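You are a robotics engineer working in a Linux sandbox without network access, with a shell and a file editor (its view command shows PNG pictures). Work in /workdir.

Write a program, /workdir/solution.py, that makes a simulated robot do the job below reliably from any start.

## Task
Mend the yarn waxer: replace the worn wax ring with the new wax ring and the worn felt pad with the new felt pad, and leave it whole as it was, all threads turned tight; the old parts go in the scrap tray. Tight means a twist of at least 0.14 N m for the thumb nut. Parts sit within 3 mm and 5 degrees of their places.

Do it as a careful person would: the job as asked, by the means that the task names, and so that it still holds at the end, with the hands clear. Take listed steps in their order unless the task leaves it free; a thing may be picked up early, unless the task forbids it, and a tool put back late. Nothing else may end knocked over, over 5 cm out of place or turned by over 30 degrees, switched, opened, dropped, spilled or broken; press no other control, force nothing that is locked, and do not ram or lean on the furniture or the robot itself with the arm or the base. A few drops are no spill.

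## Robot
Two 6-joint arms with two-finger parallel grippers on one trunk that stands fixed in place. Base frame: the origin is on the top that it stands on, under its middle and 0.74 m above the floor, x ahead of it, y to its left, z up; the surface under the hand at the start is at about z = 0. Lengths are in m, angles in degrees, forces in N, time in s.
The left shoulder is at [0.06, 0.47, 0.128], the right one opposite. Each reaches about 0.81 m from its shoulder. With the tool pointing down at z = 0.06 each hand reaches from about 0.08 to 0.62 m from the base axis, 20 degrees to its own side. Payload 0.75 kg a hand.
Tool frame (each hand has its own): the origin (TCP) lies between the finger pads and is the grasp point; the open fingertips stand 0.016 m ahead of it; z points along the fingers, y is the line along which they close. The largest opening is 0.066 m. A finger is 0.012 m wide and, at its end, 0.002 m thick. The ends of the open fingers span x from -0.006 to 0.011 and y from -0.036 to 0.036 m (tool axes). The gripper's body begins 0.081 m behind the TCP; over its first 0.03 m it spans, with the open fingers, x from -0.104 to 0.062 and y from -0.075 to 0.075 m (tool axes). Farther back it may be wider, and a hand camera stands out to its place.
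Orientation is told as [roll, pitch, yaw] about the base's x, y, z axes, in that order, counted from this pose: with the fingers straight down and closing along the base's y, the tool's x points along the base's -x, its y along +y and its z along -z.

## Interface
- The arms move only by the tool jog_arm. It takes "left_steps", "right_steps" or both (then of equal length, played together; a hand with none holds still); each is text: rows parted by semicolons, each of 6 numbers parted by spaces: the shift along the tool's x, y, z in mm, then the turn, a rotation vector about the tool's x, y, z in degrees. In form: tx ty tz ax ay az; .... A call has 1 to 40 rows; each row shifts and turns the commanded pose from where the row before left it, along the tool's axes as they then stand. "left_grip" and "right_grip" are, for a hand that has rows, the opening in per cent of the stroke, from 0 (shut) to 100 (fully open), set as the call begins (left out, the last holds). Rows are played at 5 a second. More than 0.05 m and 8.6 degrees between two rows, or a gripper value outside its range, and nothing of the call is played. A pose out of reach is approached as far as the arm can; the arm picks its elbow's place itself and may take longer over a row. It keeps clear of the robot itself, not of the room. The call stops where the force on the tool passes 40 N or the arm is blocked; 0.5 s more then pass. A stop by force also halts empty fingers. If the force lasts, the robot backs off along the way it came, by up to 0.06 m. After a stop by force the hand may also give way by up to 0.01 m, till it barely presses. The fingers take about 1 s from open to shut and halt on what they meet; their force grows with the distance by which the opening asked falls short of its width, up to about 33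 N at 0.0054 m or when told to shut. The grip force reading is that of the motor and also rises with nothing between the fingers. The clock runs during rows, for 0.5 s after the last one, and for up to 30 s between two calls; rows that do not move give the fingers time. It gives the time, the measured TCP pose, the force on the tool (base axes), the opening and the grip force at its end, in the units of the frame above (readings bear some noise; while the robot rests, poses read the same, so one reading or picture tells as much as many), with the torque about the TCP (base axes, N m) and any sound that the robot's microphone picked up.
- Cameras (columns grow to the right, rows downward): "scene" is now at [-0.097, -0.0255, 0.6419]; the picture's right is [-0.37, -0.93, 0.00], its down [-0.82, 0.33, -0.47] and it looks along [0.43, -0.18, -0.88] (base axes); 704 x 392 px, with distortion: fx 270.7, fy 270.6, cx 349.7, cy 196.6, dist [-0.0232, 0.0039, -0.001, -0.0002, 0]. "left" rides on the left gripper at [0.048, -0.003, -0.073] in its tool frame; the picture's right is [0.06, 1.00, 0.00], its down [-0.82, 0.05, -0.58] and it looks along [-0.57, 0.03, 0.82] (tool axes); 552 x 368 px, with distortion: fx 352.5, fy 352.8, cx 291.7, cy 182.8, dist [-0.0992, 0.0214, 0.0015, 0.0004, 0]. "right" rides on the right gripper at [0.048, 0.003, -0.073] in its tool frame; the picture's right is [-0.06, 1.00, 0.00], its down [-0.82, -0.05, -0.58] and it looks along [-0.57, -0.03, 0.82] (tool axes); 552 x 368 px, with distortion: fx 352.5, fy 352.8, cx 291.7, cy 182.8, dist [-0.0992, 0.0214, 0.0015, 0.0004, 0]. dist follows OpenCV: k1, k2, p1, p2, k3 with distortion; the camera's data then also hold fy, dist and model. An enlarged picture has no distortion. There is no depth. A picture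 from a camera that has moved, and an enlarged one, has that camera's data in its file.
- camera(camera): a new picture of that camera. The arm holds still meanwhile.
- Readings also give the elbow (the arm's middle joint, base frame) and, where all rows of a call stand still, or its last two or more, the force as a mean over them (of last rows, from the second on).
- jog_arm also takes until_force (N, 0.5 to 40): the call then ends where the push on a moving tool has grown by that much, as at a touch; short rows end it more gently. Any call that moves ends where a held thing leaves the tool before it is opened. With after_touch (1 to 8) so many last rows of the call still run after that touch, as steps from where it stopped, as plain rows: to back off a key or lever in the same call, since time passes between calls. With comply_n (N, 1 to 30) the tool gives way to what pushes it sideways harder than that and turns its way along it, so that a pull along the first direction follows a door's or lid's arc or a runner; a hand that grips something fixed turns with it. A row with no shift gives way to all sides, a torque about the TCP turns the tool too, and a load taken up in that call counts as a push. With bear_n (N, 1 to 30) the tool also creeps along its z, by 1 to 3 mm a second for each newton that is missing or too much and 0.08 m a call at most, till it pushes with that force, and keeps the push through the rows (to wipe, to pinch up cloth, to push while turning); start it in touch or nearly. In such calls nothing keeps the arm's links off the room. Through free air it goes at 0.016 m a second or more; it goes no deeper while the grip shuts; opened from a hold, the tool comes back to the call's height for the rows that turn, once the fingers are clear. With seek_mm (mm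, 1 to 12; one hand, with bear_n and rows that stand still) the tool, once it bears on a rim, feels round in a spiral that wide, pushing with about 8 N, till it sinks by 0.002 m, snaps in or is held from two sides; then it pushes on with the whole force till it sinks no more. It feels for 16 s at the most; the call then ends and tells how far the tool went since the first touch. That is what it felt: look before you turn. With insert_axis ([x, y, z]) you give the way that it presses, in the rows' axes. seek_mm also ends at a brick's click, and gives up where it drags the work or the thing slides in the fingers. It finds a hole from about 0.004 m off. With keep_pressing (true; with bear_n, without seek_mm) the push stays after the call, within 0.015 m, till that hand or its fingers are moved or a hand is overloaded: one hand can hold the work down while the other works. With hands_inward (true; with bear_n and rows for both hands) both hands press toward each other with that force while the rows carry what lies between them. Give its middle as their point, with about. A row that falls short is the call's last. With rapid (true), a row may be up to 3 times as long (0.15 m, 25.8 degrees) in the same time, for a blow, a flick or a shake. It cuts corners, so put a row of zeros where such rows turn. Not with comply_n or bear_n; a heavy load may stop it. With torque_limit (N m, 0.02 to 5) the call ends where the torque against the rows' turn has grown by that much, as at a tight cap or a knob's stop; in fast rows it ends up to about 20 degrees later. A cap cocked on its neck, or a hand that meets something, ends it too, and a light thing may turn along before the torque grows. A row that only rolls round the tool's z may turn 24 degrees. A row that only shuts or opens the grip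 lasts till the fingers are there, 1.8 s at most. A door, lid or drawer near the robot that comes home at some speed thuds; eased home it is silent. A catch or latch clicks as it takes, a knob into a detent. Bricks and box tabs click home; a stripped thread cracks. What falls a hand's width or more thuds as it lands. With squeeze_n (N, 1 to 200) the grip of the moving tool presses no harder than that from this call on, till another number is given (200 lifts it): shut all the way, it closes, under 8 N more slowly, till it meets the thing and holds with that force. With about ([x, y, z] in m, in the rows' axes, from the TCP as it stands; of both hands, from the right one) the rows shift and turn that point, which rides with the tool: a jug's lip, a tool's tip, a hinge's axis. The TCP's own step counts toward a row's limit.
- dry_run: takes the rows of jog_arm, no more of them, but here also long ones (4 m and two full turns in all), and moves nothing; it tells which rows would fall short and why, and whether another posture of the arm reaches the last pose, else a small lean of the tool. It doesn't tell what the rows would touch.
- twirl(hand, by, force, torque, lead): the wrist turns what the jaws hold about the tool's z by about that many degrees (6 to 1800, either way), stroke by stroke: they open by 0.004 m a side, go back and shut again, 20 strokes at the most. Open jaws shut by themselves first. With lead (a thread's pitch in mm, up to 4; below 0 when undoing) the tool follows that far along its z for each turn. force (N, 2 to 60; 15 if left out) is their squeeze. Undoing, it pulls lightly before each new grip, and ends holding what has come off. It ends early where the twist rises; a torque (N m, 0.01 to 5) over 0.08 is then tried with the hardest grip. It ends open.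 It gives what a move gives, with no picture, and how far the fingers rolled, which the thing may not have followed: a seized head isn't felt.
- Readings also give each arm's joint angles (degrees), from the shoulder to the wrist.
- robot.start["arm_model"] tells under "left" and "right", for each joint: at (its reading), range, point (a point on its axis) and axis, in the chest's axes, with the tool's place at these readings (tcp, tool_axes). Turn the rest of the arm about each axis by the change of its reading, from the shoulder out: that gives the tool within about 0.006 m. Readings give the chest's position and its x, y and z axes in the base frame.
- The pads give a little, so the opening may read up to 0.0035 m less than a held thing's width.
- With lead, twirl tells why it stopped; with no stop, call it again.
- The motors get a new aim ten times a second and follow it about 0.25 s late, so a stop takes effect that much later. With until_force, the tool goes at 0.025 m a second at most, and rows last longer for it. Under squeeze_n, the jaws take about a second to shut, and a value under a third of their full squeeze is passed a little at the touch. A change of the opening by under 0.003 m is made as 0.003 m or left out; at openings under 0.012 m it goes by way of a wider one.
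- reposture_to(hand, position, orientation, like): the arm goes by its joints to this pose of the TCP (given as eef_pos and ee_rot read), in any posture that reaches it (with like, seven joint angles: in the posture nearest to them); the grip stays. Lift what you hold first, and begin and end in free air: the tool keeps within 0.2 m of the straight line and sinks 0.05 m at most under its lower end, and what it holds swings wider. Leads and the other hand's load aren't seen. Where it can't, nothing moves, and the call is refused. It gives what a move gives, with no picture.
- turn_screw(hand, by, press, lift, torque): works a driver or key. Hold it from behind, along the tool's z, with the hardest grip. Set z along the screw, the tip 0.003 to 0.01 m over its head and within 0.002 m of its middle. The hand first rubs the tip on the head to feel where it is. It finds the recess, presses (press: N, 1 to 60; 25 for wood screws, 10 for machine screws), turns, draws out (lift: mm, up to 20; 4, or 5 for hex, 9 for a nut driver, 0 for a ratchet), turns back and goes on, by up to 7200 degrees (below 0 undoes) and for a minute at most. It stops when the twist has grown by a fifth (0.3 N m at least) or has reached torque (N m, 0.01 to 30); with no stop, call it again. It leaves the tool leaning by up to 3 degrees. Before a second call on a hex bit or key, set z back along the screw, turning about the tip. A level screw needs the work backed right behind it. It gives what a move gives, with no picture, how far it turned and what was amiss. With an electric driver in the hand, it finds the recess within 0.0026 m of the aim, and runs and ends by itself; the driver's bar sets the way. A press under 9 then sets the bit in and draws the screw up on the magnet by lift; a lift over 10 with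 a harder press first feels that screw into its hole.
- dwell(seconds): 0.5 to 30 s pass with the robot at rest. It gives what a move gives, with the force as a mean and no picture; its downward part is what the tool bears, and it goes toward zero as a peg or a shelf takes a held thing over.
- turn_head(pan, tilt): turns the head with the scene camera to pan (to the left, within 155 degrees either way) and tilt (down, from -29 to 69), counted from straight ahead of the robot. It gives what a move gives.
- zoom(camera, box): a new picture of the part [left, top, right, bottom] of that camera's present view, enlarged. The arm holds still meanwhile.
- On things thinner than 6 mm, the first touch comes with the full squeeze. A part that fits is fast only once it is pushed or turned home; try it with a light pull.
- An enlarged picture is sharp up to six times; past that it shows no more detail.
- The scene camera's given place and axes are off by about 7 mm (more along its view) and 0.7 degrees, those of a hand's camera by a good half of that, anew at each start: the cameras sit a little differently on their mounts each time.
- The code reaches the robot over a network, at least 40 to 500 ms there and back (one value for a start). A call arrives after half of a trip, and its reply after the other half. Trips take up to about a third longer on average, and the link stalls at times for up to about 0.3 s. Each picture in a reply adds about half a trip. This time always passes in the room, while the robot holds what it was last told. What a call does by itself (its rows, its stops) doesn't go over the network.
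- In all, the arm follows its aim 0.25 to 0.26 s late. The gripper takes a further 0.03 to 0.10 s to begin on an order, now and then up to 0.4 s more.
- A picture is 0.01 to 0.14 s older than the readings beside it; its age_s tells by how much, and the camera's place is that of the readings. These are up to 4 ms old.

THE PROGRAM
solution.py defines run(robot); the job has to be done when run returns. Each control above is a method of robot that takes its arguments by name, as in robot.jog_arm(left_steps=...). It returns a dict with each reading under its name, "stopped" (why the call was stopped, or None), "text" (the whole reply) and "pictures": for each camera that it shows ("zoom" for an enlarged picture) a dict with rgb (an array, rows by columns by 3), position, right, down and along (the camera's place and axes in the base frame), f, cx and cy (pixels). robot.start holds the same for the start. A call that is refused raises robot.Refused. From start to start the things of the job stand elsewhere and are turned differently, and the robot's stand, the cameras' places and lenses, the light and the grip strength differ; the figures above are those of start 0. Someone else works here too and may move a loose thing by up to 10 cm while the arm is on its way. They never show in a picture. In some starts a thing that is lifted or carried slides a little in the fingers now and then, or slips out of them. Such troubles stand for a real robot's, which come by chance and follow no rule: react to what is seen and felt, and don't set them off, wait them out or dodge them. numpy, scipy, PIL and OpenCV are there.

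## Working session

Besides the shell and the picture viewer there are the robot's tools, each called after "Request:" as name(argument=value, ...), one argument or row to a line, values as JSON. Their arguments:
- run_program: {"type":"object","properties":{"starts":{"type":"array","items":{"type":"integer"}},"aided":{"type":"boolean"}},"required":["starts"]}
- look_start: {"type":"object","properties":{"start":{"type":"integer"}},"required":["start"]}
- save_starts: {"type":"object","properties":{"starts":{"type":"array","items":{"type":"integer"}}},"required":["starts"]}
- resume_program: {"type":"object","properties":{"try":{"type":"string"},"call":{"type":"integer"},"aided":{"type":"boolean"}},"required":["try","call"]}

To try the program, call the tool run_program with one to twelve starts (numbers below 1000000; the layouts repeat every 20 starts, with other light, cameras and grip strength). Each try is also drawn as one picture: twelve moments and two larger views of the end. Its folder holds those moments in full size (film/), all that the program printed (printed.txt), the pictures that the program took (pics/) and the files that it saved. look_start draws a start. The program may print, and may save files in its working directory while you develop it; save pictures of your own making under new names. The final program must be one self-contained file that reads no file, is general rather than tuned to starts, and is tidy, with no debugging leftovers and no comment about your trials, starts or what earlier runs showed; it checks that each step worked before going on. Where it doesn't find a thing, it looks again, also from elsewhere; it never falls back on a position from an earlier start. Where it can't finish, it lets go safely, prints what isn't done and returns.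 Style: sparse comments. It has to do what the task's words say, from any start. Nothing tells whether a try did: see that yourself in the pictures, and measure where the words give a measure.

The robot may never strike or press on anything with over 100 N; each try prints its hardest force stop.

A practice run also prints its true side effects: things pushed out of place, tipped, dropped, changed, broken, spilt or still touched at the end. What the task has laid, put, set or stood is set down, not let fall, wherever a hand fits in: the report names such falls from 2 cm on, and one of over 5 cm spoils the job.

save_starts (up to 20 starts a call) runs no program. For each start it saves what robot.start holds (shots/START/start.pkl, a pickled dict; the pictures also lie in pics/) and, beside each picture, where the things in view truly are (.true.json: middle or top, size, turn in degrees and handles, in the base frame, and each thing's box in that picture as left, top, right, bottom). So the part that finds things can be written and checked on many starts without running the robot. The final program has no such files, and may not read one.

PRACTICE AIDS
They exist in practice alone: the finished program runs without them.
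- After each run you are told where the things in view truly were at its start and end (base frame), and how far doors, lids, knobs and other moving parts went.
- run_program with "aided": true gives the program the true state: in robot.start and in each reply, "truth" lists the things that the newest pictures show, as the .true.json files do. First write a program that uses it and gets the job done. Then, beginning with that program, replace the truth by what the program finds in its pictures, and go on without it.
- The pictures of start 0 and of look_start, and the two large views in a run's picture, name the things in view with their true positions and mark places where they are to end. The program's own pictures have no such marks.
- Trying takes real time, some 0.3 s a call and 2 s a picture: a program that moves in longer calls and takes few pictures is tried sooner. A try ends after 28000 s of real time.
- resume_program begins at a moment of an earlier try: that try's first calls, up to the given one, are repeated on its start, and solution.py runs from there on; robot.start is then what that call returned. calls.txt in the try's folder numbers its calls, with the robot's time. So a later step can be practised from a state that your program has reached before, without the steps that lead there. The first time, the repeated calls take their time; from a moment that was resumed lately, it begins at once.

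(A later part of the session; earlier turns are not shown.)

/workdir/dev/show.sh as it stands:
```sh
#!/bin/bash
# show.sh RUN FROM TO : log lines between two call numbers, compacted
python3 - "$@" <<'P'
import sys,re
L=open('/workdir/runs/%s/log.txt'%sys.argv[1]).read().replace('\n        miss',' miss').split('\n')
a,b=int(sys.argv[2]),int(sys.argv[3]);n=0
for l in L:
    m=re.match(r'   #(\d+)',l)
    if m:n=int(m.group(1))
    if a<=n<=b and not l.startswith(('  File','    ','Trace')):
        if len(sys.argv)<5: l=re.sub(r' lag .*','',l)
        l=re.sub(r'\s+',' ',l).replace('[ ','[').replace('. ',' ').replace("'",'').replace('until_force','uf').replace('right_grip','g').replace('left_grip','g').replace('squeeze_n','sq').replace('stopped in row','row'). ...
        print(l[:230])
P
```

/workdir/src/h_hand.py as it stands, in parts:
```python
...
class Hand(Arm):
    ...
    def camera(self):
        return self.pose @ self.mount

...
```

Request:
run_program(
  starts=[0,2,3,6,12,13],
  aided=true,
)

```text
start 0: the program ran to its end; ended at 849 s after 578 calls; force stops 0; side effects: none; picture: runs/035_start0/film.png
truly, at the start (base frame, m): yarn waxer middle [0.232, -0.053, 0.054], turned -66.0 degrees; porcelain disc middle [0.232, -0.053, 0.039], turned -66.0 degrees; wax ring middle [0.263, 0.159, 0.02], turned 143.0 degrees; porcelain disc middle [0.232, -0.053, 0.064], turned -66.0 degrees; felt pad middle [0.18, 0.205, 0.017], turned -45.0 degrees; brass weight middle [0.232, -0.053, 0.086], turned -66.0 degrees; thumb nut middle [0.232, -0.053, 0.105], turned -66.0 degrees; scrap tray top [0.344, -0.312, 0.004], turned -83.0 degrees; scrap tray middle [0.344, -0.312, 0.011], turned -83.0 degrees; waxer parts board middle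 [0.288, 0.201, 0.006], turned -84.0 degrees; leaflet middle [0.552, -0.024, 0.133], turned -87.0 degrees
truly, at the end (base frame, m): yarn waxer middle [0.231, -0.055, 0.054], turned -65.0 degrees; porcelain disc middle [0.231, -0.055, 0.039], turned -65.0 degrees; porcelain disc middle [0.231, -0.055, 0.064], turned -68.0 degrees; felt pad middle [0.231, -0.055, 0.073], turned 44.0 degrees; brass weight middle [0.231, -0.055, 0.086], turned -113.0 degrees; thumb nut middle [0.231, -0.055, 0.105], turned -12.0 degrees; worn wax ring middle [0.364, -0.295, 0.012], turned -104.0 degrees; worn felt pad middle [0.316, -0.316, 0.009], turned -141.0 degrees; scrap tray top [0.348, -0.307, 0.004], turned -83.0 degrees; scrap tray middle [0.348, -0.307, 0.011], turned -83.0 degrees; waxer parts board middle [0.288, 0.201, 0.006], turned -84.0 degrees
Trouble: the worn felt pad slipped out of the fingers
Trouble: the brass weight isn't where it was

start 2: the program ran to its end; ended at 898 s after 512 calls; force stops 0; side effects: none; picture: runs/035_start2/film.png
truly, at the start (base frame, m): yarn waxer middle [0.307, -0.087, 0.054], turned -93.0 degrees; porcelain disc middle [0.307, -0.087, 0.039], turned -93.0 degrees; wax ring middle [0.265, 0.207, 0.02], turned -88.0 degrees; porcelain disc middle [0.307, -0.087, 0.064], turned -93.0 degrees; felt pad middle [0.197, 0.245, 0.017], turned 179.0 degrees; brass weight middle [0.307, -0.087, 0.086], turned -93.0 degrees; thumb nut middle [0.307, -0.087, 0.105], turned -93.0 degrees; worn wax ring middle [0.307, -0.087, 0.052], turned -93.0 degrees; worn felt pad middle [0.307, -0.087, 0.073], turned -93.0 degrees; scrap tray top [0.285, -0.337, 0.004], turned -95.0 degrees; leaflet middle [0.518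, -0.152, 0.133], turned -100.0 degrees; scrap tray middle [0.285, -0.337, 0.011], turned -95.0 degrees; waxer parts board middle [0.272, 0.242, 0.006], turned -98.0 degrees
truly, at the end (base frame, m): yarn waxer middle [0.306, -0.088, 0.054], turned -93.0 degrees; porcelain disc middle [0.306, -0.088, 0.039], turned -94.0 degrees; wax ring middle [0.306, -0.087, 0.052], turned -154.0 degrees; porcelain disc middle [0.306, -0.088, 0.064], turned -93.0 degrees; felt pad middle [0.306, -0.088, 0.073], turned 123.0 degrees; brass weight middle [0.306, -0.088, 0.086], turned -102.0 degrees; thumb nut middle [0.306, -0.088, 0.105], turned -154.0 degrees; worn wax ring middle [0.303, -0.319, 0.012], turned 36.0 degrees; worn felt pad middle [0.26, -0.353, 0.009], turned 147.0 degrees; scrap tray top [0.288, -0.335, 0.004], turned -95.0 degrees; scrap tray middle [0.288, -0.335, 0.011], turned -95.0 degrees; waxer parts board middle [0.272, 0.242, 0.006], turned -98.0 degrees; leaflet middle [0.518, -0.152, 0.133], turned -100.0 degrees

start 3: the program ran to its end; ended at 832 s after 513 calls; force stops 0; side effects: none; picture: runs/035_start3/film.png
truly, at the start (base frame, m): yarn waxer middle [0.219, -0.12, 0.054], turned -106.0 degrees; porcelain disc middle [0.219, -0.12, 0.039], turned -106.0 degrees; wax ring middle [0.17, 0.129, 0.02], turned 136.0 degrees; porcelain disc middle [0.219, -0.12, 0.064], turned -106.0 degrees; felt pad middle [0.262, 0.141, 0.017], turned 138.0 degrees; brass weight middle [0.219, -0.12, 0.086], turned -106.0 degrees; thumb nut middle [0.219, -0.12, 0.105], turned -106.0 degrees; scrap tray top [0.218, -0.345, 0.004], turned -83.0 degrees; scrap tray middle [0.218, -0.345, 0.011], turned -83.0 degrees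; leaflet middle [0.431, -0.123, 0.133], turned -90.0 degrees; waxer parts board middle [0.198, 0.15, 0.006], turned -89.0 degrees
truly, at the end (base frame, m): yarn waxer middle [0.219, -0.121, 0.054], turned -105.0 degrees; porcelain disc middle [0.219, -0.12, 0.039], turned -106.0 degrees; porcelain disc middle [0.219, -0.121, 0.064], turned -90.0 degrees; felt pad middle [0.219, -0.121, 0.073], turned -138.0 degrees; brass weight middle [0.219, -0.121, 0.086], turned -93.0 degrees; thumb nut middle [0.219, -0.121, 0.105], turned -168.0 degrees; worn wax ring middle [0.179, -0.361, 0.012], turned -121.0 degrees; worn felt pad middle [0.234, -0.351, 0.009], turned -142.0 degrees; scrap tray top [0.212, -0.35, 0.004], turned -82.0 degrees; scrap tray middle [0.212, -0.35, 0.011], turned -82.0 degrees; leaflet middle [0.431, -0.123, 0.133], turned -90.0 degrees; waxer parts board middle [0.198, 0.15, 0.006], turned -89.0 degrees

start 6: the program ran to its end; ended at 466 s after 255 calls; force stops 0; side effects: none; picture: runs/035_start6/film.png
truly, at the start (base frame, m): yarn waxer middle [0.14, -0.02, 0.054], turned -77.0 degrees; porcelain disc middle [0.14, -0.02, 0.039], turned -77.0 degrees; wax ring middle [0.188, 0.223, 0.02], turned -39.0 degrees; porcelain disc middle [0.14, -0.02, 0.064], turned -77.0 degrees; felt pad middle [0.288, 0.212, 0.017], turned 121.0 degrees; brass weight middle [0.14, -0.02, 0.086], turned -77.0 degrees; thumb nut middle [0.14, -0.02, 0.105], turned -77.0 degrees; scrap tray top [0.209, -0.273, 0.004], turned -108.0 degrees; leaflet middle [0.497, -0.079, 0.133], turned -84.0 degrees; waxer parts board middle [0.217, 0.26, 0.006], turned -73.0 degrees; scrap tray middle [0.209, -0.273, 0.011], turned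 -108.0 degrees
truly, at the end (base frame, m): yarn waxer middle [0.139, -0.021, 0.054], turned -77.0 degrees; porcelain disc middle [0.139, -0.021, 0.04], turned -77.0 degrees; wax ring middle [0.188, 0.223, 0.02], turned -39.0 degrees; porcelain disc middle [0.139, -0.022, 0.065], turned -77.0 degrees; felt pad middle [0.288, 0.212, 0.017], turned 121.0 degrees; brass weight middle [0.255, -0.138, 0.008], turned -97.0 degrees; thumb nut middle [0.257, -0.086, 0.01], turned -125.0 degrees; worn wax ring middle [0.139, -0.021, 0.052], turned -77.0 degrees; worn felt pad middle [0.139, -0.021, 0.074], turned -80.0 degrees; scrap tray top [0.209, -0.273, 0.004], turned -108.0 degrees; scrap tray middle [0.209, -0.273, 0.011], turned -108.0 degrees; waxer parts board middle [0.217, 0.26, 0.006], turned -73.0 degrees; leaflet middle [0.497, -0.079, 0.133], turned -84.0 degrees
Trouble: the worn felt pad slipped out of the fingers
Trouble: the worn felt pad slipped out of the fingers
Trouble: the worn felt pad slipped out of the fingers
Trouble: the worn felt pad slipped out of the fingers
Trouble: the worn felt pad slipped out of the fingers
Trouble: the worn felt pad slipped out of the fingers
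Giving up: the worn felt pad can't be brought to its place
Not done: put the worn felt pad in the scrap tray
Not done: take off the porcelain disc
Not done: put the worn wax ring in the scrap tray
Not done: put on the new wax ring
Not done: put on the porcelain disc
Not done: put on the new felt pad
Not done: put on the brass weight
Not done: turn the thumb nut tight
Not done: see that the worn felt pad is still in the scrap tray
Not done: see that the worn wax ring is still in the scrap tray

start 12: the program ran to its end; ended at 1078 s after 627 calls; force stops 0; side effects: none; picture: runs/035_start12/film.png
truly, at the start (base frame, m): yarn waxer middle [0.253, -0.028, 0.054], turned -103.0 degrees; porcelain disc middle [0.253, -0.028, 0.039], turned -103.0 degrees; wax ring middle [0.347, 0.214, 0.02], turned 107.0 degrees; porcelain disc middle [0.253, -0.028, 0.064], turned -103.0 degrees; felt pad middle [0.229, 0.268, 0.013], turned -104.0 degrees; brass weight middle [0.253, -0.028, 0.086], turned -103.0 degrees; thumb nut middle [0.253, -0.028, 0.105], turned -103.0 degrees; scrap tray top [0.303, -0.27, 0.004], turned -107.0 degrees; waxer parts board middle [0.345, 0.255, 0.006], turned -90.0 degrees; scrap tray middle [0.303, -0.27, 0.011], turned -107.0 degrees; leaflet middle [0.585, 0.035, 0.133], turned -85.0 degrees
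truly, at the end (base frame, m): yarn waxer middle [0.253, -0.028, 0.054], turned -103.0 degrees; porcelain disc middle [0.253, -0.028, 0.039], turned -103.0 degrees; porcelain disc middle [0.253, -0.028, 0.064], turned -98.0 degrees; brass weight middle [0.253, -0.028, 0.086], turned -104.0 degrees; thumb nut middle [0.242, -0.066, 0.032], turned 135.0 degrees; worn wax ring middle [0.291, -0.295, 0.012], turned -120.0 degrees; worn felt pad middle [0.309, -0.25, 0.009], turned -111.0 degrees; scrap tray top [0.307, -0.271, 0.004], turned -108.0 degrees; waxer parts board middle [0.345, 0.255, 0.006], turned -90.0 degrees; scrap tray middle [0.307, -0.271, 0.011], turned -108.0 degrees
Trouble: the worn felt pad slipped out of the fingers
Trouble: the worn felt pad slipped out of the fingers
Trouble: the brass weight doesn't go on the spindle
Trouble: the thumb nut doesn't go on the stud
Trouble: the fingers missed the thumb nut
Trouble: the thumb nut isn't where it was
Trouble: the thumb nut isn't where it was
Trouble: the thumb nut isn't where it was
Trouble: the thumb nut isn't where it was
Trouble: the thumb nut can't be found
Trouble: the thumb nut isn't where it was
Trouble: the thumb nut isn't where it was
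Giving up: the thumb nut can't be brought to its place
Not done: turn the thumb nut tight
Not done: see that the worn felt pad is still in the scrap tray
Not done: see that the worn wax ring is still in the scrap tray

start 13: the program ran to its end; ended at 884 s after 576 calls; force stops 0; side effects: none; picture: runs/035_start13/film.png
truly, at the start (base frame, m): yarn waxer middle [0.349, -0.011, 0.054], turned -97.0 degrees; porcelain disc middle [0.349, -0.011, 0.039], turned -97.0 degrees; wax ring middle [0.229, 0.171, 0.017], turned 132.0 degrees; porcelain disc middle [0.349, -0.011, 0.064], turned -97.0 degrees; felt pad middle [0.245, 0.281, 0.017], turned -46.0 degrees; brass weight middle [0.349, -0.011, 0.086], turned -97.0 degrees; thumb nut middle [0.349, -0.011, 0.105], turned -97.0 degrees; worn wax ring middle [0.349, -0.011, 0.052], turned -97.0 degrees; worn felt pad middle [0.349, -0.011, 0.073], turned -97.0 degrees; scrap tray top [0.315, -0.289, 0.004], turned -96.0 degrees; waxer parts board middle [0.345, 0.255, 0.006], turned -90.0 degrees; leaflet middle [0.557, -0.103, 0.133], turned -81.0 degrees; scrap tray middle [0.315, -0.289, 0.011], turned -96.0 degrees
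truly, at the end (base frame, m): yarn waxer middle [0.347, -0.015, 0.054], turned -97.0 degrees; porcelain disc middle [0.347, -0.015, 0.039], turned -100.0 degrees; wax ring middle [0.347, -0.014, 0.052], turned 70.0 degrees; porcelain disc middle [0.347, -0.015, 0.064], turned -115.0 degrees; felt pad middle [0.347, -0.014, 0.073], turned -104.0 degrees; brass weight middle [0.347, -0.015, 0.086], turned -100.0 degrees; thumb nut middle [0.347, -0.015, 0.105], turned 16.0 degrees; worn wax ring middle [0.273, -0.271, 0.012], turned -136.0 degrees; worn felt pad middle [0.323, -0.273, 0.009], turned -126.0 degrees; scrap tray top [0.31, -0.288, 0.004], turned -95.0 degrees; scrap tray middle [0.31, -0.288, 0.011], turned -95.0 degrees; waxer parts board middle [0.345, 0.255, 0.006], turned -90.0 degrees
Trouble: the new wax ring doesn't go on the spindle
Trouble: the brass weight doesn't come to its seat
```

```bash
cd /workdir; grep -n "TROUBLE\|^real" runs/035_start*/log.txt | cut -c1-140; dev/show.sh 035_start6 150 190 | cut -c1-170
```

```text
runs/035_start0/log.txt:303:TROUBLE the worn felt pad slipped out of the fingers (after #153)
runs/035_start0/log.txt:873:TROUBLE the brass weight isn't where it was (after #389)
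runs/035_start0/log.txt:1249:real 492 cpu 30
runs/035_start12/log.txt:277:TROUBLE the worn felt pad slipped out of the fingers (after #140)
runs/035_start12/log.txt:329:TROUBLE the worn felt pad slipped out of the fingers (after #161)
runs/035_start12/log.txt:945:TROUBLE the brass weight doesn't go on the spindle (after #416)
runs/035_start12/log.txt:1050:TROUBLE the thumb nut doesn't go on the stud (after #456)
runs/035_start12/log.txt:1095:TROUBLE the fingers missed the thumb nut (after #474)
runs/035_start12/log.txt:1147:TROUBLE the thumb nut isn't where it was (after #488)
runs/035_start12/log.txt:1198:TROUBLE the thumb nut isn't where it was (after #501)
runs/035_start12/log.txt:1263:TROUBLE the thumb nut isn't where it was (after #516)
runs/035_start12/log.txt:1318:TROUBLE the thumb nut isn't where it was (after #531)
runs/035_start12/log.txt:1468:TROUBLE the thumb nut can't be found (after #561)
runs/035_start12/log.txt:1613:TROUBLE the thumb nut isn't where it was (after #591)
runs/035_start12/log.txt:1764:TROUBLE the thumb nut isn't where it was (after #624)
runs/035_start12/log.txt:1765:TROUBLE the thumb nut can't be brought to its place (after #624)
runs/035_start12/log.txt:1773:real 564 cpu 73
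runs/035_start13/log.txt:629:TROUBLE the new wax ring doesn't go on the spindle (after #293)
runs/035_start13/log.txt:946:TROUBLE the brass weight doesn't come to its seat (after #421)
runs/035_start13/log.txt:1243:real 530 cpu 28
runs/035_start2/log.txt:1091:real 514 cpu 24
runs/035_start3/log.txt:1096:real 487 cpu 23
runs/035_start6/log.txt:297:TROUBLE the worn felt pad slipped out of the fingers (after #149)
runs/035_start6/log.txt:349:TROUBLE the worn felt pad slipped out of the fingers (after #170)
runs/035_start6/log.txt:401:TROUBLE the worn felt pad slipped out of the fingers (after #191)
runs/035_start6/log.txt:451:TROUBLE the worn felt pad slipped out of the fingers (after #211)
runs/035_start6/log.txt:503:TROUBLE the worn felt pad slipped out of the fingers (after #232)
runs/035_start6/log.txt:555:TROUBLE the worn felt pad slipped out of the fingers (after #253)
runs/035_start6/log.txt:556:TROUBLE the worn felt pad can't be brought to its place (after #253)
runs/035_start6/log.txt:562:real 264 cpu 17
 #150 r [0 0 0 0 0 0.] {g: 66.57} p [136.5 -14.8 137.9] F [0.7 4.2 0.6] tz 0.04 w 44.1/0.1 
survey (after #150)
 #151 r [0.4 0.2 -18.1 -0 -0.1 -0 ] p [136.4 -15.7 150.6] F [-0.6 1.1 -2.8] tz 0.01 w 44.1/0.0 miss [-0.1 -0.9 -3.3]
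 #152 r [152.9 -414.7 -58.2 1.9 -0.3 79 ] p [299.7 -463.2 207.2] F [-2.8 0.3 -2 ] tz 0.01 w 44.1/0.2 miss [-1.3 1.3 -2 ]
 #153 zoom {camera: scene, box: [147, 107, 555, 292]}
 #154 zoom {camera: scene, box: [289, 189, 402, 271]}
 waxer[154] True rough [142.9 -22 0 ] tilt 0.06 -true [3.9 -1 ]
 survey True [210 -275.] [225 257.5]
look_for worn felt pad (after #154)
 find[154] find_on_spindle worn felt pad 13 score 0.94 at [142.7 -22 69.3] moved [-0.2 -0 0.3] tilt 0 -true [3.7 -1 -0.2]
scrap worn felt pad (after #154)
fetch worn felt pad (after #154)
take_hold right worn felt pad (after #154)
look_at_waxer right (after #154)
 #155 r [-71 380.3 53.2 -0.9 0.1 -79.8] {g: 100.0} p [121.7 -89.5 162 ] F [-0.9 -4.6 0 ] tz 0.00 w 66.0/0.2 miss [-1.4 -0.9 4 ]
 #156 camera {camera: right}
 waxer[156] True [142.4 -22.2 0.1] tilt 0.04 -true [3.4 -1.2]
 #157 r [-73.9 -2.6 21.7 -0.7 0.5 0.9] {uf: 20} p [139 -15.6 141.2] F [-1 -6.4 -1.9] tz 0.00 w 66.0/0.0 miss [3.9 0.7 -1.8]
close_on right worn felt pad (after #157)
 #158 r [4.5 5.6 40.1 -0.2 0.5 -0.5] {uf: 20, g: 72.62} p [135.4 -16.5 105.9] F [0.2 1.3 3.1] tz 0.02 w 48.0/0.1 miss [0.2 -0 0.4]
 #159 camera {camera: right}
 waxer[159] True [142.4 -22.3 -0 ] tilt 0.00 -true [3.4 -1.3]
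 #160 r [-0.5 -3.3 8.6 0.5 0.1 0 ] {uf: 12} p [137 -15.2 97.5] F [0.1 0.8 2.2] tz -0.02 w 48.0/0.0 miss [1.6 1.3 0.3]
 #161 r [1.7 1.4 5.6 -0.2 0.1 0 ] {uf: 12} p [136.1 -16.7 91.3] F [0.2 0.1 1.1] tz 0.03 w 48.0/0.1 miss [0.7 -0.2 -0.5]
 #162 r [0 0.5 4.4 -0.2 -0 0 ] {uf: 12} p [136.2 -16.5 87.8] F [0.4 0.6 2.2] tz -0.01 w 48.0/0.1 miss [0.8 0 1 ]
 #163 r [0 0 0 0 0 0.] {sq: 200, g: 43.87} p [137.5 -17.1 87.3] F [0.9 0.7 2.3] tz 0.01 w 29.1/0.4 
draw_off right (after #163)
slide right (after #163)
 #164 r [-3.6 2.4 -23.9 -0.1 -1.6 -0.1] {uf: 15} p [137.3 -18.2 93.8] F [1.4 1.8 -4.2] tz -0.01 w 29.1/0.3 miss [1.8 -1.5 -3.2]
 #165 r [-1.1 2.1 -13 -0.1 -0.6 0.1] {uf: 15} p [133.3 -15.4 108.2] F [0 1.8 -4.3] tz 0.03 w 29.1/0.1 miss [-2.1 1.3 1.4]
 #166 r [0.6 -4 -8.4 0 0.2 0.5] {uf: 15} p [134.5 -15.7 115.9] F [0.5 2 -4.2] tz 0.04 w 29.1/0.1 miss [-0.9 1 -0.6]
 #167 r [0.6 -0.9 -10.4 0.1 0.2 0 ] {uf: 15} p [136.1 -16.8 129.1] F [-0.7 -0.7 -1.4] tz -0.02 w 29.1/0.0 miss [0.7 -0.2 2.9]
 #168 r [-0.1 1 -6.7 -0.1 0.1 -0 ] {uf: 15} p [136.2 -16.2 135.6] F [-0.6 0.3 -2.4] tz 0.00 w 29.1/0.0 miss [0.8 0.4 -0.4]
 #169 camera {camera: right}
 find[169] measure_hold worn felt pad 15 score 0.22 at [140.8 -34.2 108.9] moved [-0.5 -12.3 -8.8] tilt 34 -true [2.3 -10.8 38.7]
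 find[169] measure_hold worn felt pad 1 score 0.01 at [139.6 -22.3 117.9] moved [-1.8 -0.4 0.2] tilt 1 -true [0.5 -1.4 48.4]
 #170 r [0 0 0 0 0 0.] {sq: 6, g: 0.0} p [136.3 -15.5 137.2] F [-0.1 2.3 -1.6] tz 0.00 w 0.0/19.0 
TROUBLE the worn felt pad slipped out of the fingers (after #170)
recover worn felt pad (after #170)
 #171 r [0 0 0 0 0 0.] {g: 66.57} p [136.3 -15.5 137.6] F [-1 2.5 -1.5] tz 0.03 w 44.1/0.1 
survey (after #171)
 #172 r [-0.2 0.3 -16.3 -0 0 -0 ] p [135.9 -16.7 150.4] F [0.8 1.2 -2.9] tz 0.05 w 44.1/0.0 miss [-0.4 -1.2 -3.5]
 #173 r [151 -414.3 -60.5 1.8 -0.4 79 ] p [300.4 -462.5 207.1] F [-3.8 0.3 -1.8] tz -0.05 w 44.1/0.2 miss [-0.9 2.3 -2.3]
 #174 zoom {camera: scene, box: [148, 106, 554, 292]}
 #175 zoom {camera: scene, box: [289, 189, 402, 271]}
 waxer[175] True rough [142.4 -22.3 0 ] tilt 0.03 -true [3.4 -1.3]
 survey True [207.5 -275 ] [225 257.5]
look_for worn felt pad (after #175)
 find[175] find_on_spindle worn felt pad 13 score 0.94 at [142.2 -22.1 69.5] moved [-0.2 0.2 0.5] tilt 0 -true [3.2 -1.1 0 ]
scrap worn felt pad (after #175)
fetch worn felt pad (after #175)
take_hold right worn felt pad (after #175)
look_at_waxer right (after #175)
 #176 r [-70.4 379.5 53.4 -0.5 0.1 -79.9] {g: 100.0} p [122 -88.6 162.9] F [-0.6 -5.3 -2.1] tz -0.04 w 66.0/0.1 miss [-1 0.1 4.9]
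 #177 camera {camera: right}
 waxer[177] True [142.1 -22.3 0.1] tilt 0.02 -true [3.1 -1.3]
 #178 r [-72.7 -2.1 22.4 -1 0.7 0.8] {uf: 20} p [138.3 -16.5 140.5] F [-1.4 -6.3 -1.5] tz -0.02 w 66.0/0.2 miss [3.1 -0.3 -2.5]
close_on right worn felt pad (after #178)
 #179 r [3.4 5.2 39.2 0 0.3 -0.4] {uf: 20, g: 72.62} p [134.7 -17.3 104.7] F [-0.2 1 2.6] tz 0.02 w 47.1/0.0 miss [-0.5 -1 -1 ]
 #180 camera {camera: right}
 waxer[180] True [142.3 -22.6 -0.1] tilt 0.04 -true [3.3 -1.6]
 #181 r [-1.8 -5.5 7.1 0.3 -0 0.4] {uf: 12} p [137.9 -16.2 97.3] F [0.7 -0.6 0.7] tz -0.02 w 47.1/0.0 miss [2.2 0.3 -0 ]
 #182 r [0.9 3.6 5.4 -0 -0.2 -0.2] {uf: 12} p [135.9 -15.5 92.7] F [-0.6 0.4 2.3] tz 0.02 w 47.1/0.0 miss [0.2 1 0.8]
 #183 r [1.1 -0.1 5.6 -0 -0 0.1] {uf: 12} p [135.8 -17 86.4] F [0.3 -0.9 3.1] tz 0.02 w 47.1/0.1 miss [0.1 -0.5 -0.5]
 #184 r [0 0 0 0 0 0.] {sq: 200, g: 43.87} p [137.3 -17 84.6] F [0 -1.4 1.1] tz 0.03 w 29.1/0.3 
draw_off right (after #184)
slide right (after #184)
 #185 r [-4.8 1.9 -23.8 -0.1 -1.9 -0.1] {uf: 15} p [137.3 -16.7 93.5] F [1.6 0.8 -3.9] tz 0.03 w 29.1/0.5 miss [1.7 -0 -0.8]
 #186 r [0.2 1.5 -10.5 -0.1 -0.3 -0.2] {uf: 15} p [137.2 -16.9 103.3] F [1.8 0 -4 ] tz -0.02 w 29.1/0.7 miss [1.6 -0.3 -0.7]
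 #187 r [-0.1 1.5 -10.4 -0.1 0 -0.2] {uf: 15} p [133.6 -15.3 115.6] F [0.7 1.1 -4.4] tz 0.01 w 29.1/0.1 miss [-2 1.4 1.9]
 #188 r [0.6 -3.7 -7.8 0 0.2 0.3] {uf: 15} p [133 -16.2 123 ] F [0.6 0.8 -3 ] tz -0.01 w 29.1/0.1 miss [-2.6 0.5 -0.4]
 #189 r [-0.3 -2.5 -9.9 -0 0.2 0.2] {uf: 15} p [135.4 -17 132.9] F [-0.6 1.8 -3.1] tz 0.01 w 29.1/0.0 miss [-0.2 -0.4 -0.2]
 #190 camera {camera: right}
 find[190] measure_hold worn felt pad 15 score 0.21 at [140.8 -35.5 110.8] moved [0.8 -12.7 -7.2] tilt 37 -true [2.4 -11.8 40.4]
 find[190] measure_hold worn felt pad 1 score -0.00 at [138.8 -23.3 117.8] moved [-1.2 -0.6 -0.1] tilt 1 -true [-0.2 -2.4 48.3]
```

```bash
cd /workdir && cp solution.py /tmp/sol_dev.py && cat > solution.py <<'P'
import numpy as np
def run(robot):
    def j(rows, **k):
        r = robot.jog_arm(right_steps=rows, **k)
        print(k, np.round(np.array(r["right_eef_pos"])*1e3,1), "w %.1f/%.1f" % (r["right_gripper_width"]*1e3, r["right_gripper_force"]), (r["stopped"] or "")[-30:], "t %.1f" % r["clock"])
        return r
    def truth():
        r = robot.camera(camera="right")
        print("    felt", [t["centre"] for t in r["truth"] if t["name"] == "worn felt pad"])
    z = "0 0 0 0 0 0"
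    for sq in (1, 2, 3, 4, 6):
        j(";".join([z]*2), right_grip=0, squeeze_n=sq)
        j(";".join([z]*4))
        j(";".join(["0 0 -5 0 0 0"]*4)); truth()
        j(";".join(["0 0 5 0 0 0"]*4)); truth()
        j(z, right_grip=66)
P
```

```text
(no output)
```

Request:
resume_program(
  try="runs/035_start6",
  call=162,
  aided=true,
)

```text
start 6: the program ran to its end; ended at 343 s after 35 calls; force stops 0; side effects: none; picture: runs/036_start6/film.png
truly, at the start (base frame, m): yarn waxer middle [0.14, -0.02, 0.054], turned -77.0 degrees; porcelain disc middle [0.14, -0.02, 0.039], turned -77.0 degrees; wax ring middle [0.188, 0.223, 0.02], turned -39.0 degrees; porcelain disc middle [0.14, -0.02, 0.064], turned -77.0 degrees; felt pad middle [0.288, 0.212, 0.017], turned 121.0 degrees; brass weight middle [0.14, -0.02, 0.086], turned -77.0 degrees; thumb nut middle [0.14, -0.02, 0.105], turned -77.0 degrees; scrap tray top [0.209, -0.273, 0.004], turned -108.0 degrees; leaflet middle [0.497, -0.079, 0.133], turned -84.0 degrees; waxer parts board middle [0.217, 0.26, 0.006], turned -73.0 degrees; scrap tray middle [0.209, -0.273, 0.011], turned -108.0 degrees
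truly, at the end (base frame, m): yarn waxer middle [0.139, -0.022, 0.054], turned -77.0 degrees; porcelain disc middle [0.139, -0.022, 0.04], turned -77.0 degrees; wax ring middle [0.188, 0.223, 0.02], turned -39.0 degrees; porcelain disc middle [0.139, -0.022, 0.065], turned -77.0 degrees; felt pad middle [0.288, 0.212, 0.017], turned 121.0 degrees; thumb nut middle [0.257, -0.086, 0.01], turned -125.0 degrees; worn felt pad middle [0.139, -0.022, 0.074], turned -77.0 degrees; scrap tray top [0.209, -0.273, 0.004], turned -108.0 degrees; scrap tray middle [0.209, -0.273, 0.011], turned -108.0 degrees; waxer parts board middle [0.217, 0.26, 0.006], turned -73.0 degrees; leaflet middle [0.497, -0.079, 0.133], turned -84.0 degrees
{'right_grip': 0, 'squeeze_n': 1} [137.6 -17.5  86.8] w 29.4/0.5  t 296.6
{} [137.6 -17.5  86.5] w 29.4/1.2  t 298.3
{} [136.8 -20.1  93.2] w 29.1/1.2  t 299.9
    felt [[0.139, -0.022, 0.078]]
{} [137.7 -17.4  86.4] w 27.0/2.8  t 302.1
    felt [[0.139, -0.021, 0.074]]
{'right_grip': 66} [136.9 -17.7  85.6] w 43.8/0.1  t 303.8
{'right_grip': 0, 'squeeze_n': 2} [137.5 -18.5  84.7] w 28.2/1.5  t 306.1
{} [137.5 -18.5  84.7] w 28.5/1.5  t 307.7
{} [137.  -20.4  93.3] w 28.2/1.1  t 309.3
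    felt [[0.139, -0.022, 0.081]]
{} [137.3 -17.8  87.3] w 28.5/1.5  t 311.4
    felt [[0.139, -0.021, 0.074]]
{'right_grip': 66} [136.7 -17.8  85.1] w 44.1/0.0  t 313.2
{'right_grip': 0, 'squeeze_n': 3} [137.5 -18.3  84.4] w 26.7/2.6  t 316.1
{} [137.5 -18.3  84.4] w 26.7/2.9  t 317.7
{} [136.9 -21.1  89.7] w 26.7/3.2  t 319.4
    felt [[0.139, -0.021, 0.076]]
{} [137.5 -18.7  86. ] w 27.0/3.9  t 321.6
    felt [[0.139, -0.021, 0.075]]
{'right_grip': 66} [137.1 -17.7  85.8] w 43.8/0.0  t 323.3
{'right_grip': 0, 'squeeze_n': 4} [137.6 -18.3  84.4] w 27.0/2.8  t 325.6
{} [137.6 -18.4  84.3] w 26.4/4.0  t 327.2
{} [136.8 -20.7  90.7] w 26.4/4.9  t 328.9
    felt [[0.138, -0.021, 0.075]]
{} [137.5 -18.4  86.9] w 26.4/4.5  t 331.1
    felt [[0.138, -0.021, 0.075]]
{'right_grip': 66} [135.9 -17.5  86.8] w 43.5/0.1  t 332.9
{'right_grip': 0, 'squeeze_n': 6} [137.7 -17.8  84.9] w 26.1/5.1  t 335.6
{} [137.7 -17.8  84.9] w 26.1/5.0  t 337.3
{} [136.8 -20.9  91.2] w 26.1/5.5  t 338.9
    felt [[0.138, -0.021, 0.075]]
{} [137.3 -19.5  95.4] w 7.8/16.9 d pose is now the measured one t 340.5
    felt [[0.139, -0.022, 0.074]]
{'right_grip': 66} [137.2 -19.8  95.4] w 43.8/0.0  t 342.4
```

```bash
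cd /workdir && cp /tmp/sol_dev.py solution.py; dev/show.sh 035_start0 142 153 | cut -c1-150; echo; dev/show.sh 035_start12 132 140 | cut -c1-150; for s in 0 2 3 12 13; do echo == $s; grep -A3 "43.87" runs/035_start$s/log.txt | grep -o "#[0-9]* [lr]\|w [0-9./]*\|STOP.*" | tr '\n' ' ' | cut -c1-600; echo; done
```

```text
 #142 r [-1.2 1.1 10 -0.3 0.1 -0.3] {uf: 12} p [240.9 -56.9 93 ] F [0.7 2.4 1 ] tz -0.01 w 48.1/0.0 miss [0.3 1.8 -1.2]
 #143 r [1.4 -0.3 -3.5 -0.1 -1.3 0 ] {uf: 12} p [239.4 -58.4 87.9] F [2.6 5.7 0.5] tz 0.00 w 48.1/0.1 miss [-1.1 0.3 -0.8]
 #144 r [-0.1 -0.8 5.3 0.2 -0.2 -0.1] {uf: 12} p [240.5 -58.6 82.9] F [3.4 6.4 0.6] tz -0.07 w 48.1/0.1 miss [0.1 0.1 -0.8]
 #145 r [0 0 0 0 0 0.] {sq: 200, g: 43.87} p [240.2 -58.8 82.9] F [-1.7 -3.7 -0.5] tz -0.01 w 28.7/4.1 STOP the held thing left the tool 
 #146 r [0 0 0 0 0 0.] p [240.2 -58.8 82.9] F [-0.5 -1.1 -0.1] tz 0.02 w 28.7/4.1 
draw_off right (after #146)
slide right (after #146)
 #147 r [-0.9 -1.1 -17 0 -0.8 0.1] {uf: 15} p [239.7 -60 87.7] F [0.1 0.6 -8.7] tz 0.03 w 28.7/4.0 miss [-0.7 -1.2 -5.1]
 #148 r [-0.7 -1.1 -14.9 0 -0.8 0.2] {uf: 15} p [240.7 -58.8 105.3] F [0 -0.3 -3.2] tz 0.03 w 27.5/0.0 miss [0.2 -0.1 2.8]
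 #149 r [0.2 -0.1 -6.8 0.1 0.3 0.1] {uf: 15} p [240.6 -58.9 111.5] F [0.1 0.7 -3 ] tz -0.02 w 27.5/0.0 miss [-0 -0.2 -0.8]
 #150 r [0.2 -0.5 -10.4 0.1 0.3 0.2] {uf: 15} p [240.9 -58 121.6] F [0.8 0.4 -3.8] tz 0.04 w 27.5/0.1 miss [0.2 0.6 -0.5]
 #151 r [1 -0.6 -10.3 0.1 -0.2 0 ] {uf: 15} p [241.3 -58.7 132.4] F [0.2 0 -3.6] tz -0.01 w 27.5/0.1 miss [0.5 -0.1 0.5]
 #152 camera {camera: right}
 find[152] measure_hold worn felt pad 15 score 0.16 at [231 -66 112.7] moved [-2.4 -12.6 -6.2] tilt 33 -true [0.6 -9.6 42.4]
 find[152] measure_hold worn felt pad 1 score -0.00 at [231.4 -53.4 118.7] moved [-2 -0 -0.2] tilt 0 -true [0.4 0.6 49.2]
 #153 r [0 0 0 0 0 0.] {sq: 6, g: 0.0} p [242 -58.5 135.6] F [0.3 1.2 -2.5] tz 0.05 w 0.0/0.0 
TROUBLE the worn felt pad slipped out of the fingers (after #153)
recover worn felt pad (after #153)

 #132 r [0 0 0 0 0 0.] {sq: 200, g: 43.87} p [253.3 -16 84 ] F [-1.6 -3.4 -2 ] tz -0.02 w 28.5/2.9 STOP the held thing left the tool 
 #133 r [0 0 0 0 0 0.] p [253.3 -16 84.1] F [-1 -3.9 -1.7] tz 0.05 w 28.9/3.0 
draw_off right (after #133)
slide right (after #133)
 #134 r [-2 0.7 -17.4 0.1 -0.8 0.1] {uf: 15} p [253 -17.2 88.9] F [0.3 -1 -5.2] tz 0.03 w 28.1/2.1 miss [1 -1.8 -5 ]
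 #135 r [-1.5 0 -14.9 0.1 -0.7 0.2] {uf: 15} p [252.3 -14.4 103.3] F [-0.2 0.7 -3.6] tz 0.01 w 27.7/0.0 miss [0.3 1 -0.5]
 #136 r [0.9 -1.6 -10.2 -0.1 0.2 0.2] {uf: 15} p [250.3 -16.1 113.8] F [-1 0 -3.3] tz 0.02 w 27.7/0.0 miss [-1.8 -0.6 0.2]
 #137 r [-1.3 -2.9 -9.2 0 0 0.3] {uf: 15} p [252.9 -14.7 125.6] F [-0.1 -0.9 -2.7] tz 0.03 w 27.7/0.0 miss [0.7 0.8 2.2]
 #138 r [0.8 -0.1 -7.5 0 0.2 0.1] {uf: 15} p [252.5 -15.7 131.6] F [0.4 0.1 -3.5] tz 0.02 w 27.7/0.1 miss [0.2 -0.2 -1.6]
 #139 camera {camera: right}
 find[139] measure_hold worn felt pad 15 score 0.15 at [248.3 -37.3 109.4] moved [-0 -13.6 -7.3] tilt 33 -true [-3.8 -7 39.2]
 find[139] measure_hold worn felt pad 1 score -0.01 at [248.6 -24.9 116.5] moved [0.3 -1.2 -0.1] tilt 1 -true [-4.4 3 47 ]
 #140 r [0 0 0 0 0 0.] {sq: 6, g: 0.0} p [252.2 -15.9 133.5] F [0.8 2.4 -1.9] tz -0.01 w 0.0/0.2 
TROUBLE the worn felt pad slipped out of the fingers (after #140)
recover worn felt pad (after #140)
== 0
#145 r w 28.7/4.1 STOP  the held thing left the tool  #146 r w 28.7/4.1 #167 r w 28.4/2.9 STOP  the held thing left the tool  #168 r w 28.4/3.3 #340 l w 28.4/2.8 STOP  the held thing left the tool  #341 l w 28.4/2.5 #342 l w 28.4/2.7 #365 r w 29.3/2.2 #366 r w 29.0/1.5 

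== 2
#132 r w 28.4/3.0 STOP  the held thing left the tool  #133 r w 28.4/2.5 #304 l w 29.5/0.1 STOP  the held thing left the tool  #305 l w 29.2/1.7 #306 l w 29.2/1.7 #328 r w 28.8/0.0 STOP  the held thing left the tool  #329 r w 29.5/1.7 #330 r w 29.5/1.6 

== 3
#129 r w 29.0/0.1 STOP  the held thing left the tool  #130 r w 29.5/1.5 #305 l w 26.0/1.2 STOP  the held thing left the tool  #306 l w 29.5/2.5 #307 l w 29.5/3.2 #330 r w 28.8/0.0 #331 r w 29.0/0.8 

== 12
#132 r w 28.5/2.9 STOP  the held thing left the tool  #133 r w 28.9/3.0 #154 r w 28.9/1.2 #155 r w 28.9/0.9 #175 r w 28.9/1.7 #176 r w 28.9/1.2 #352 l w 28.9/0.9 #353 l w 28.9/0.7 #375 r w 27.7/2.9 #376 r w 27.4/2.1 

== 13
#166 r w 28.7/0.7 #167 r w 28.7/0.5 #349 l w 29.0/0.0 STOP  the held thing left the tool  #350 l w 29.6/2.3 #351 l w 29.6/2.4 #376 r w 29.0/0.8 STOP  the held thing left the tool  #377 r w 29.3/0.7 #378 r w 29.3/1.6 
```

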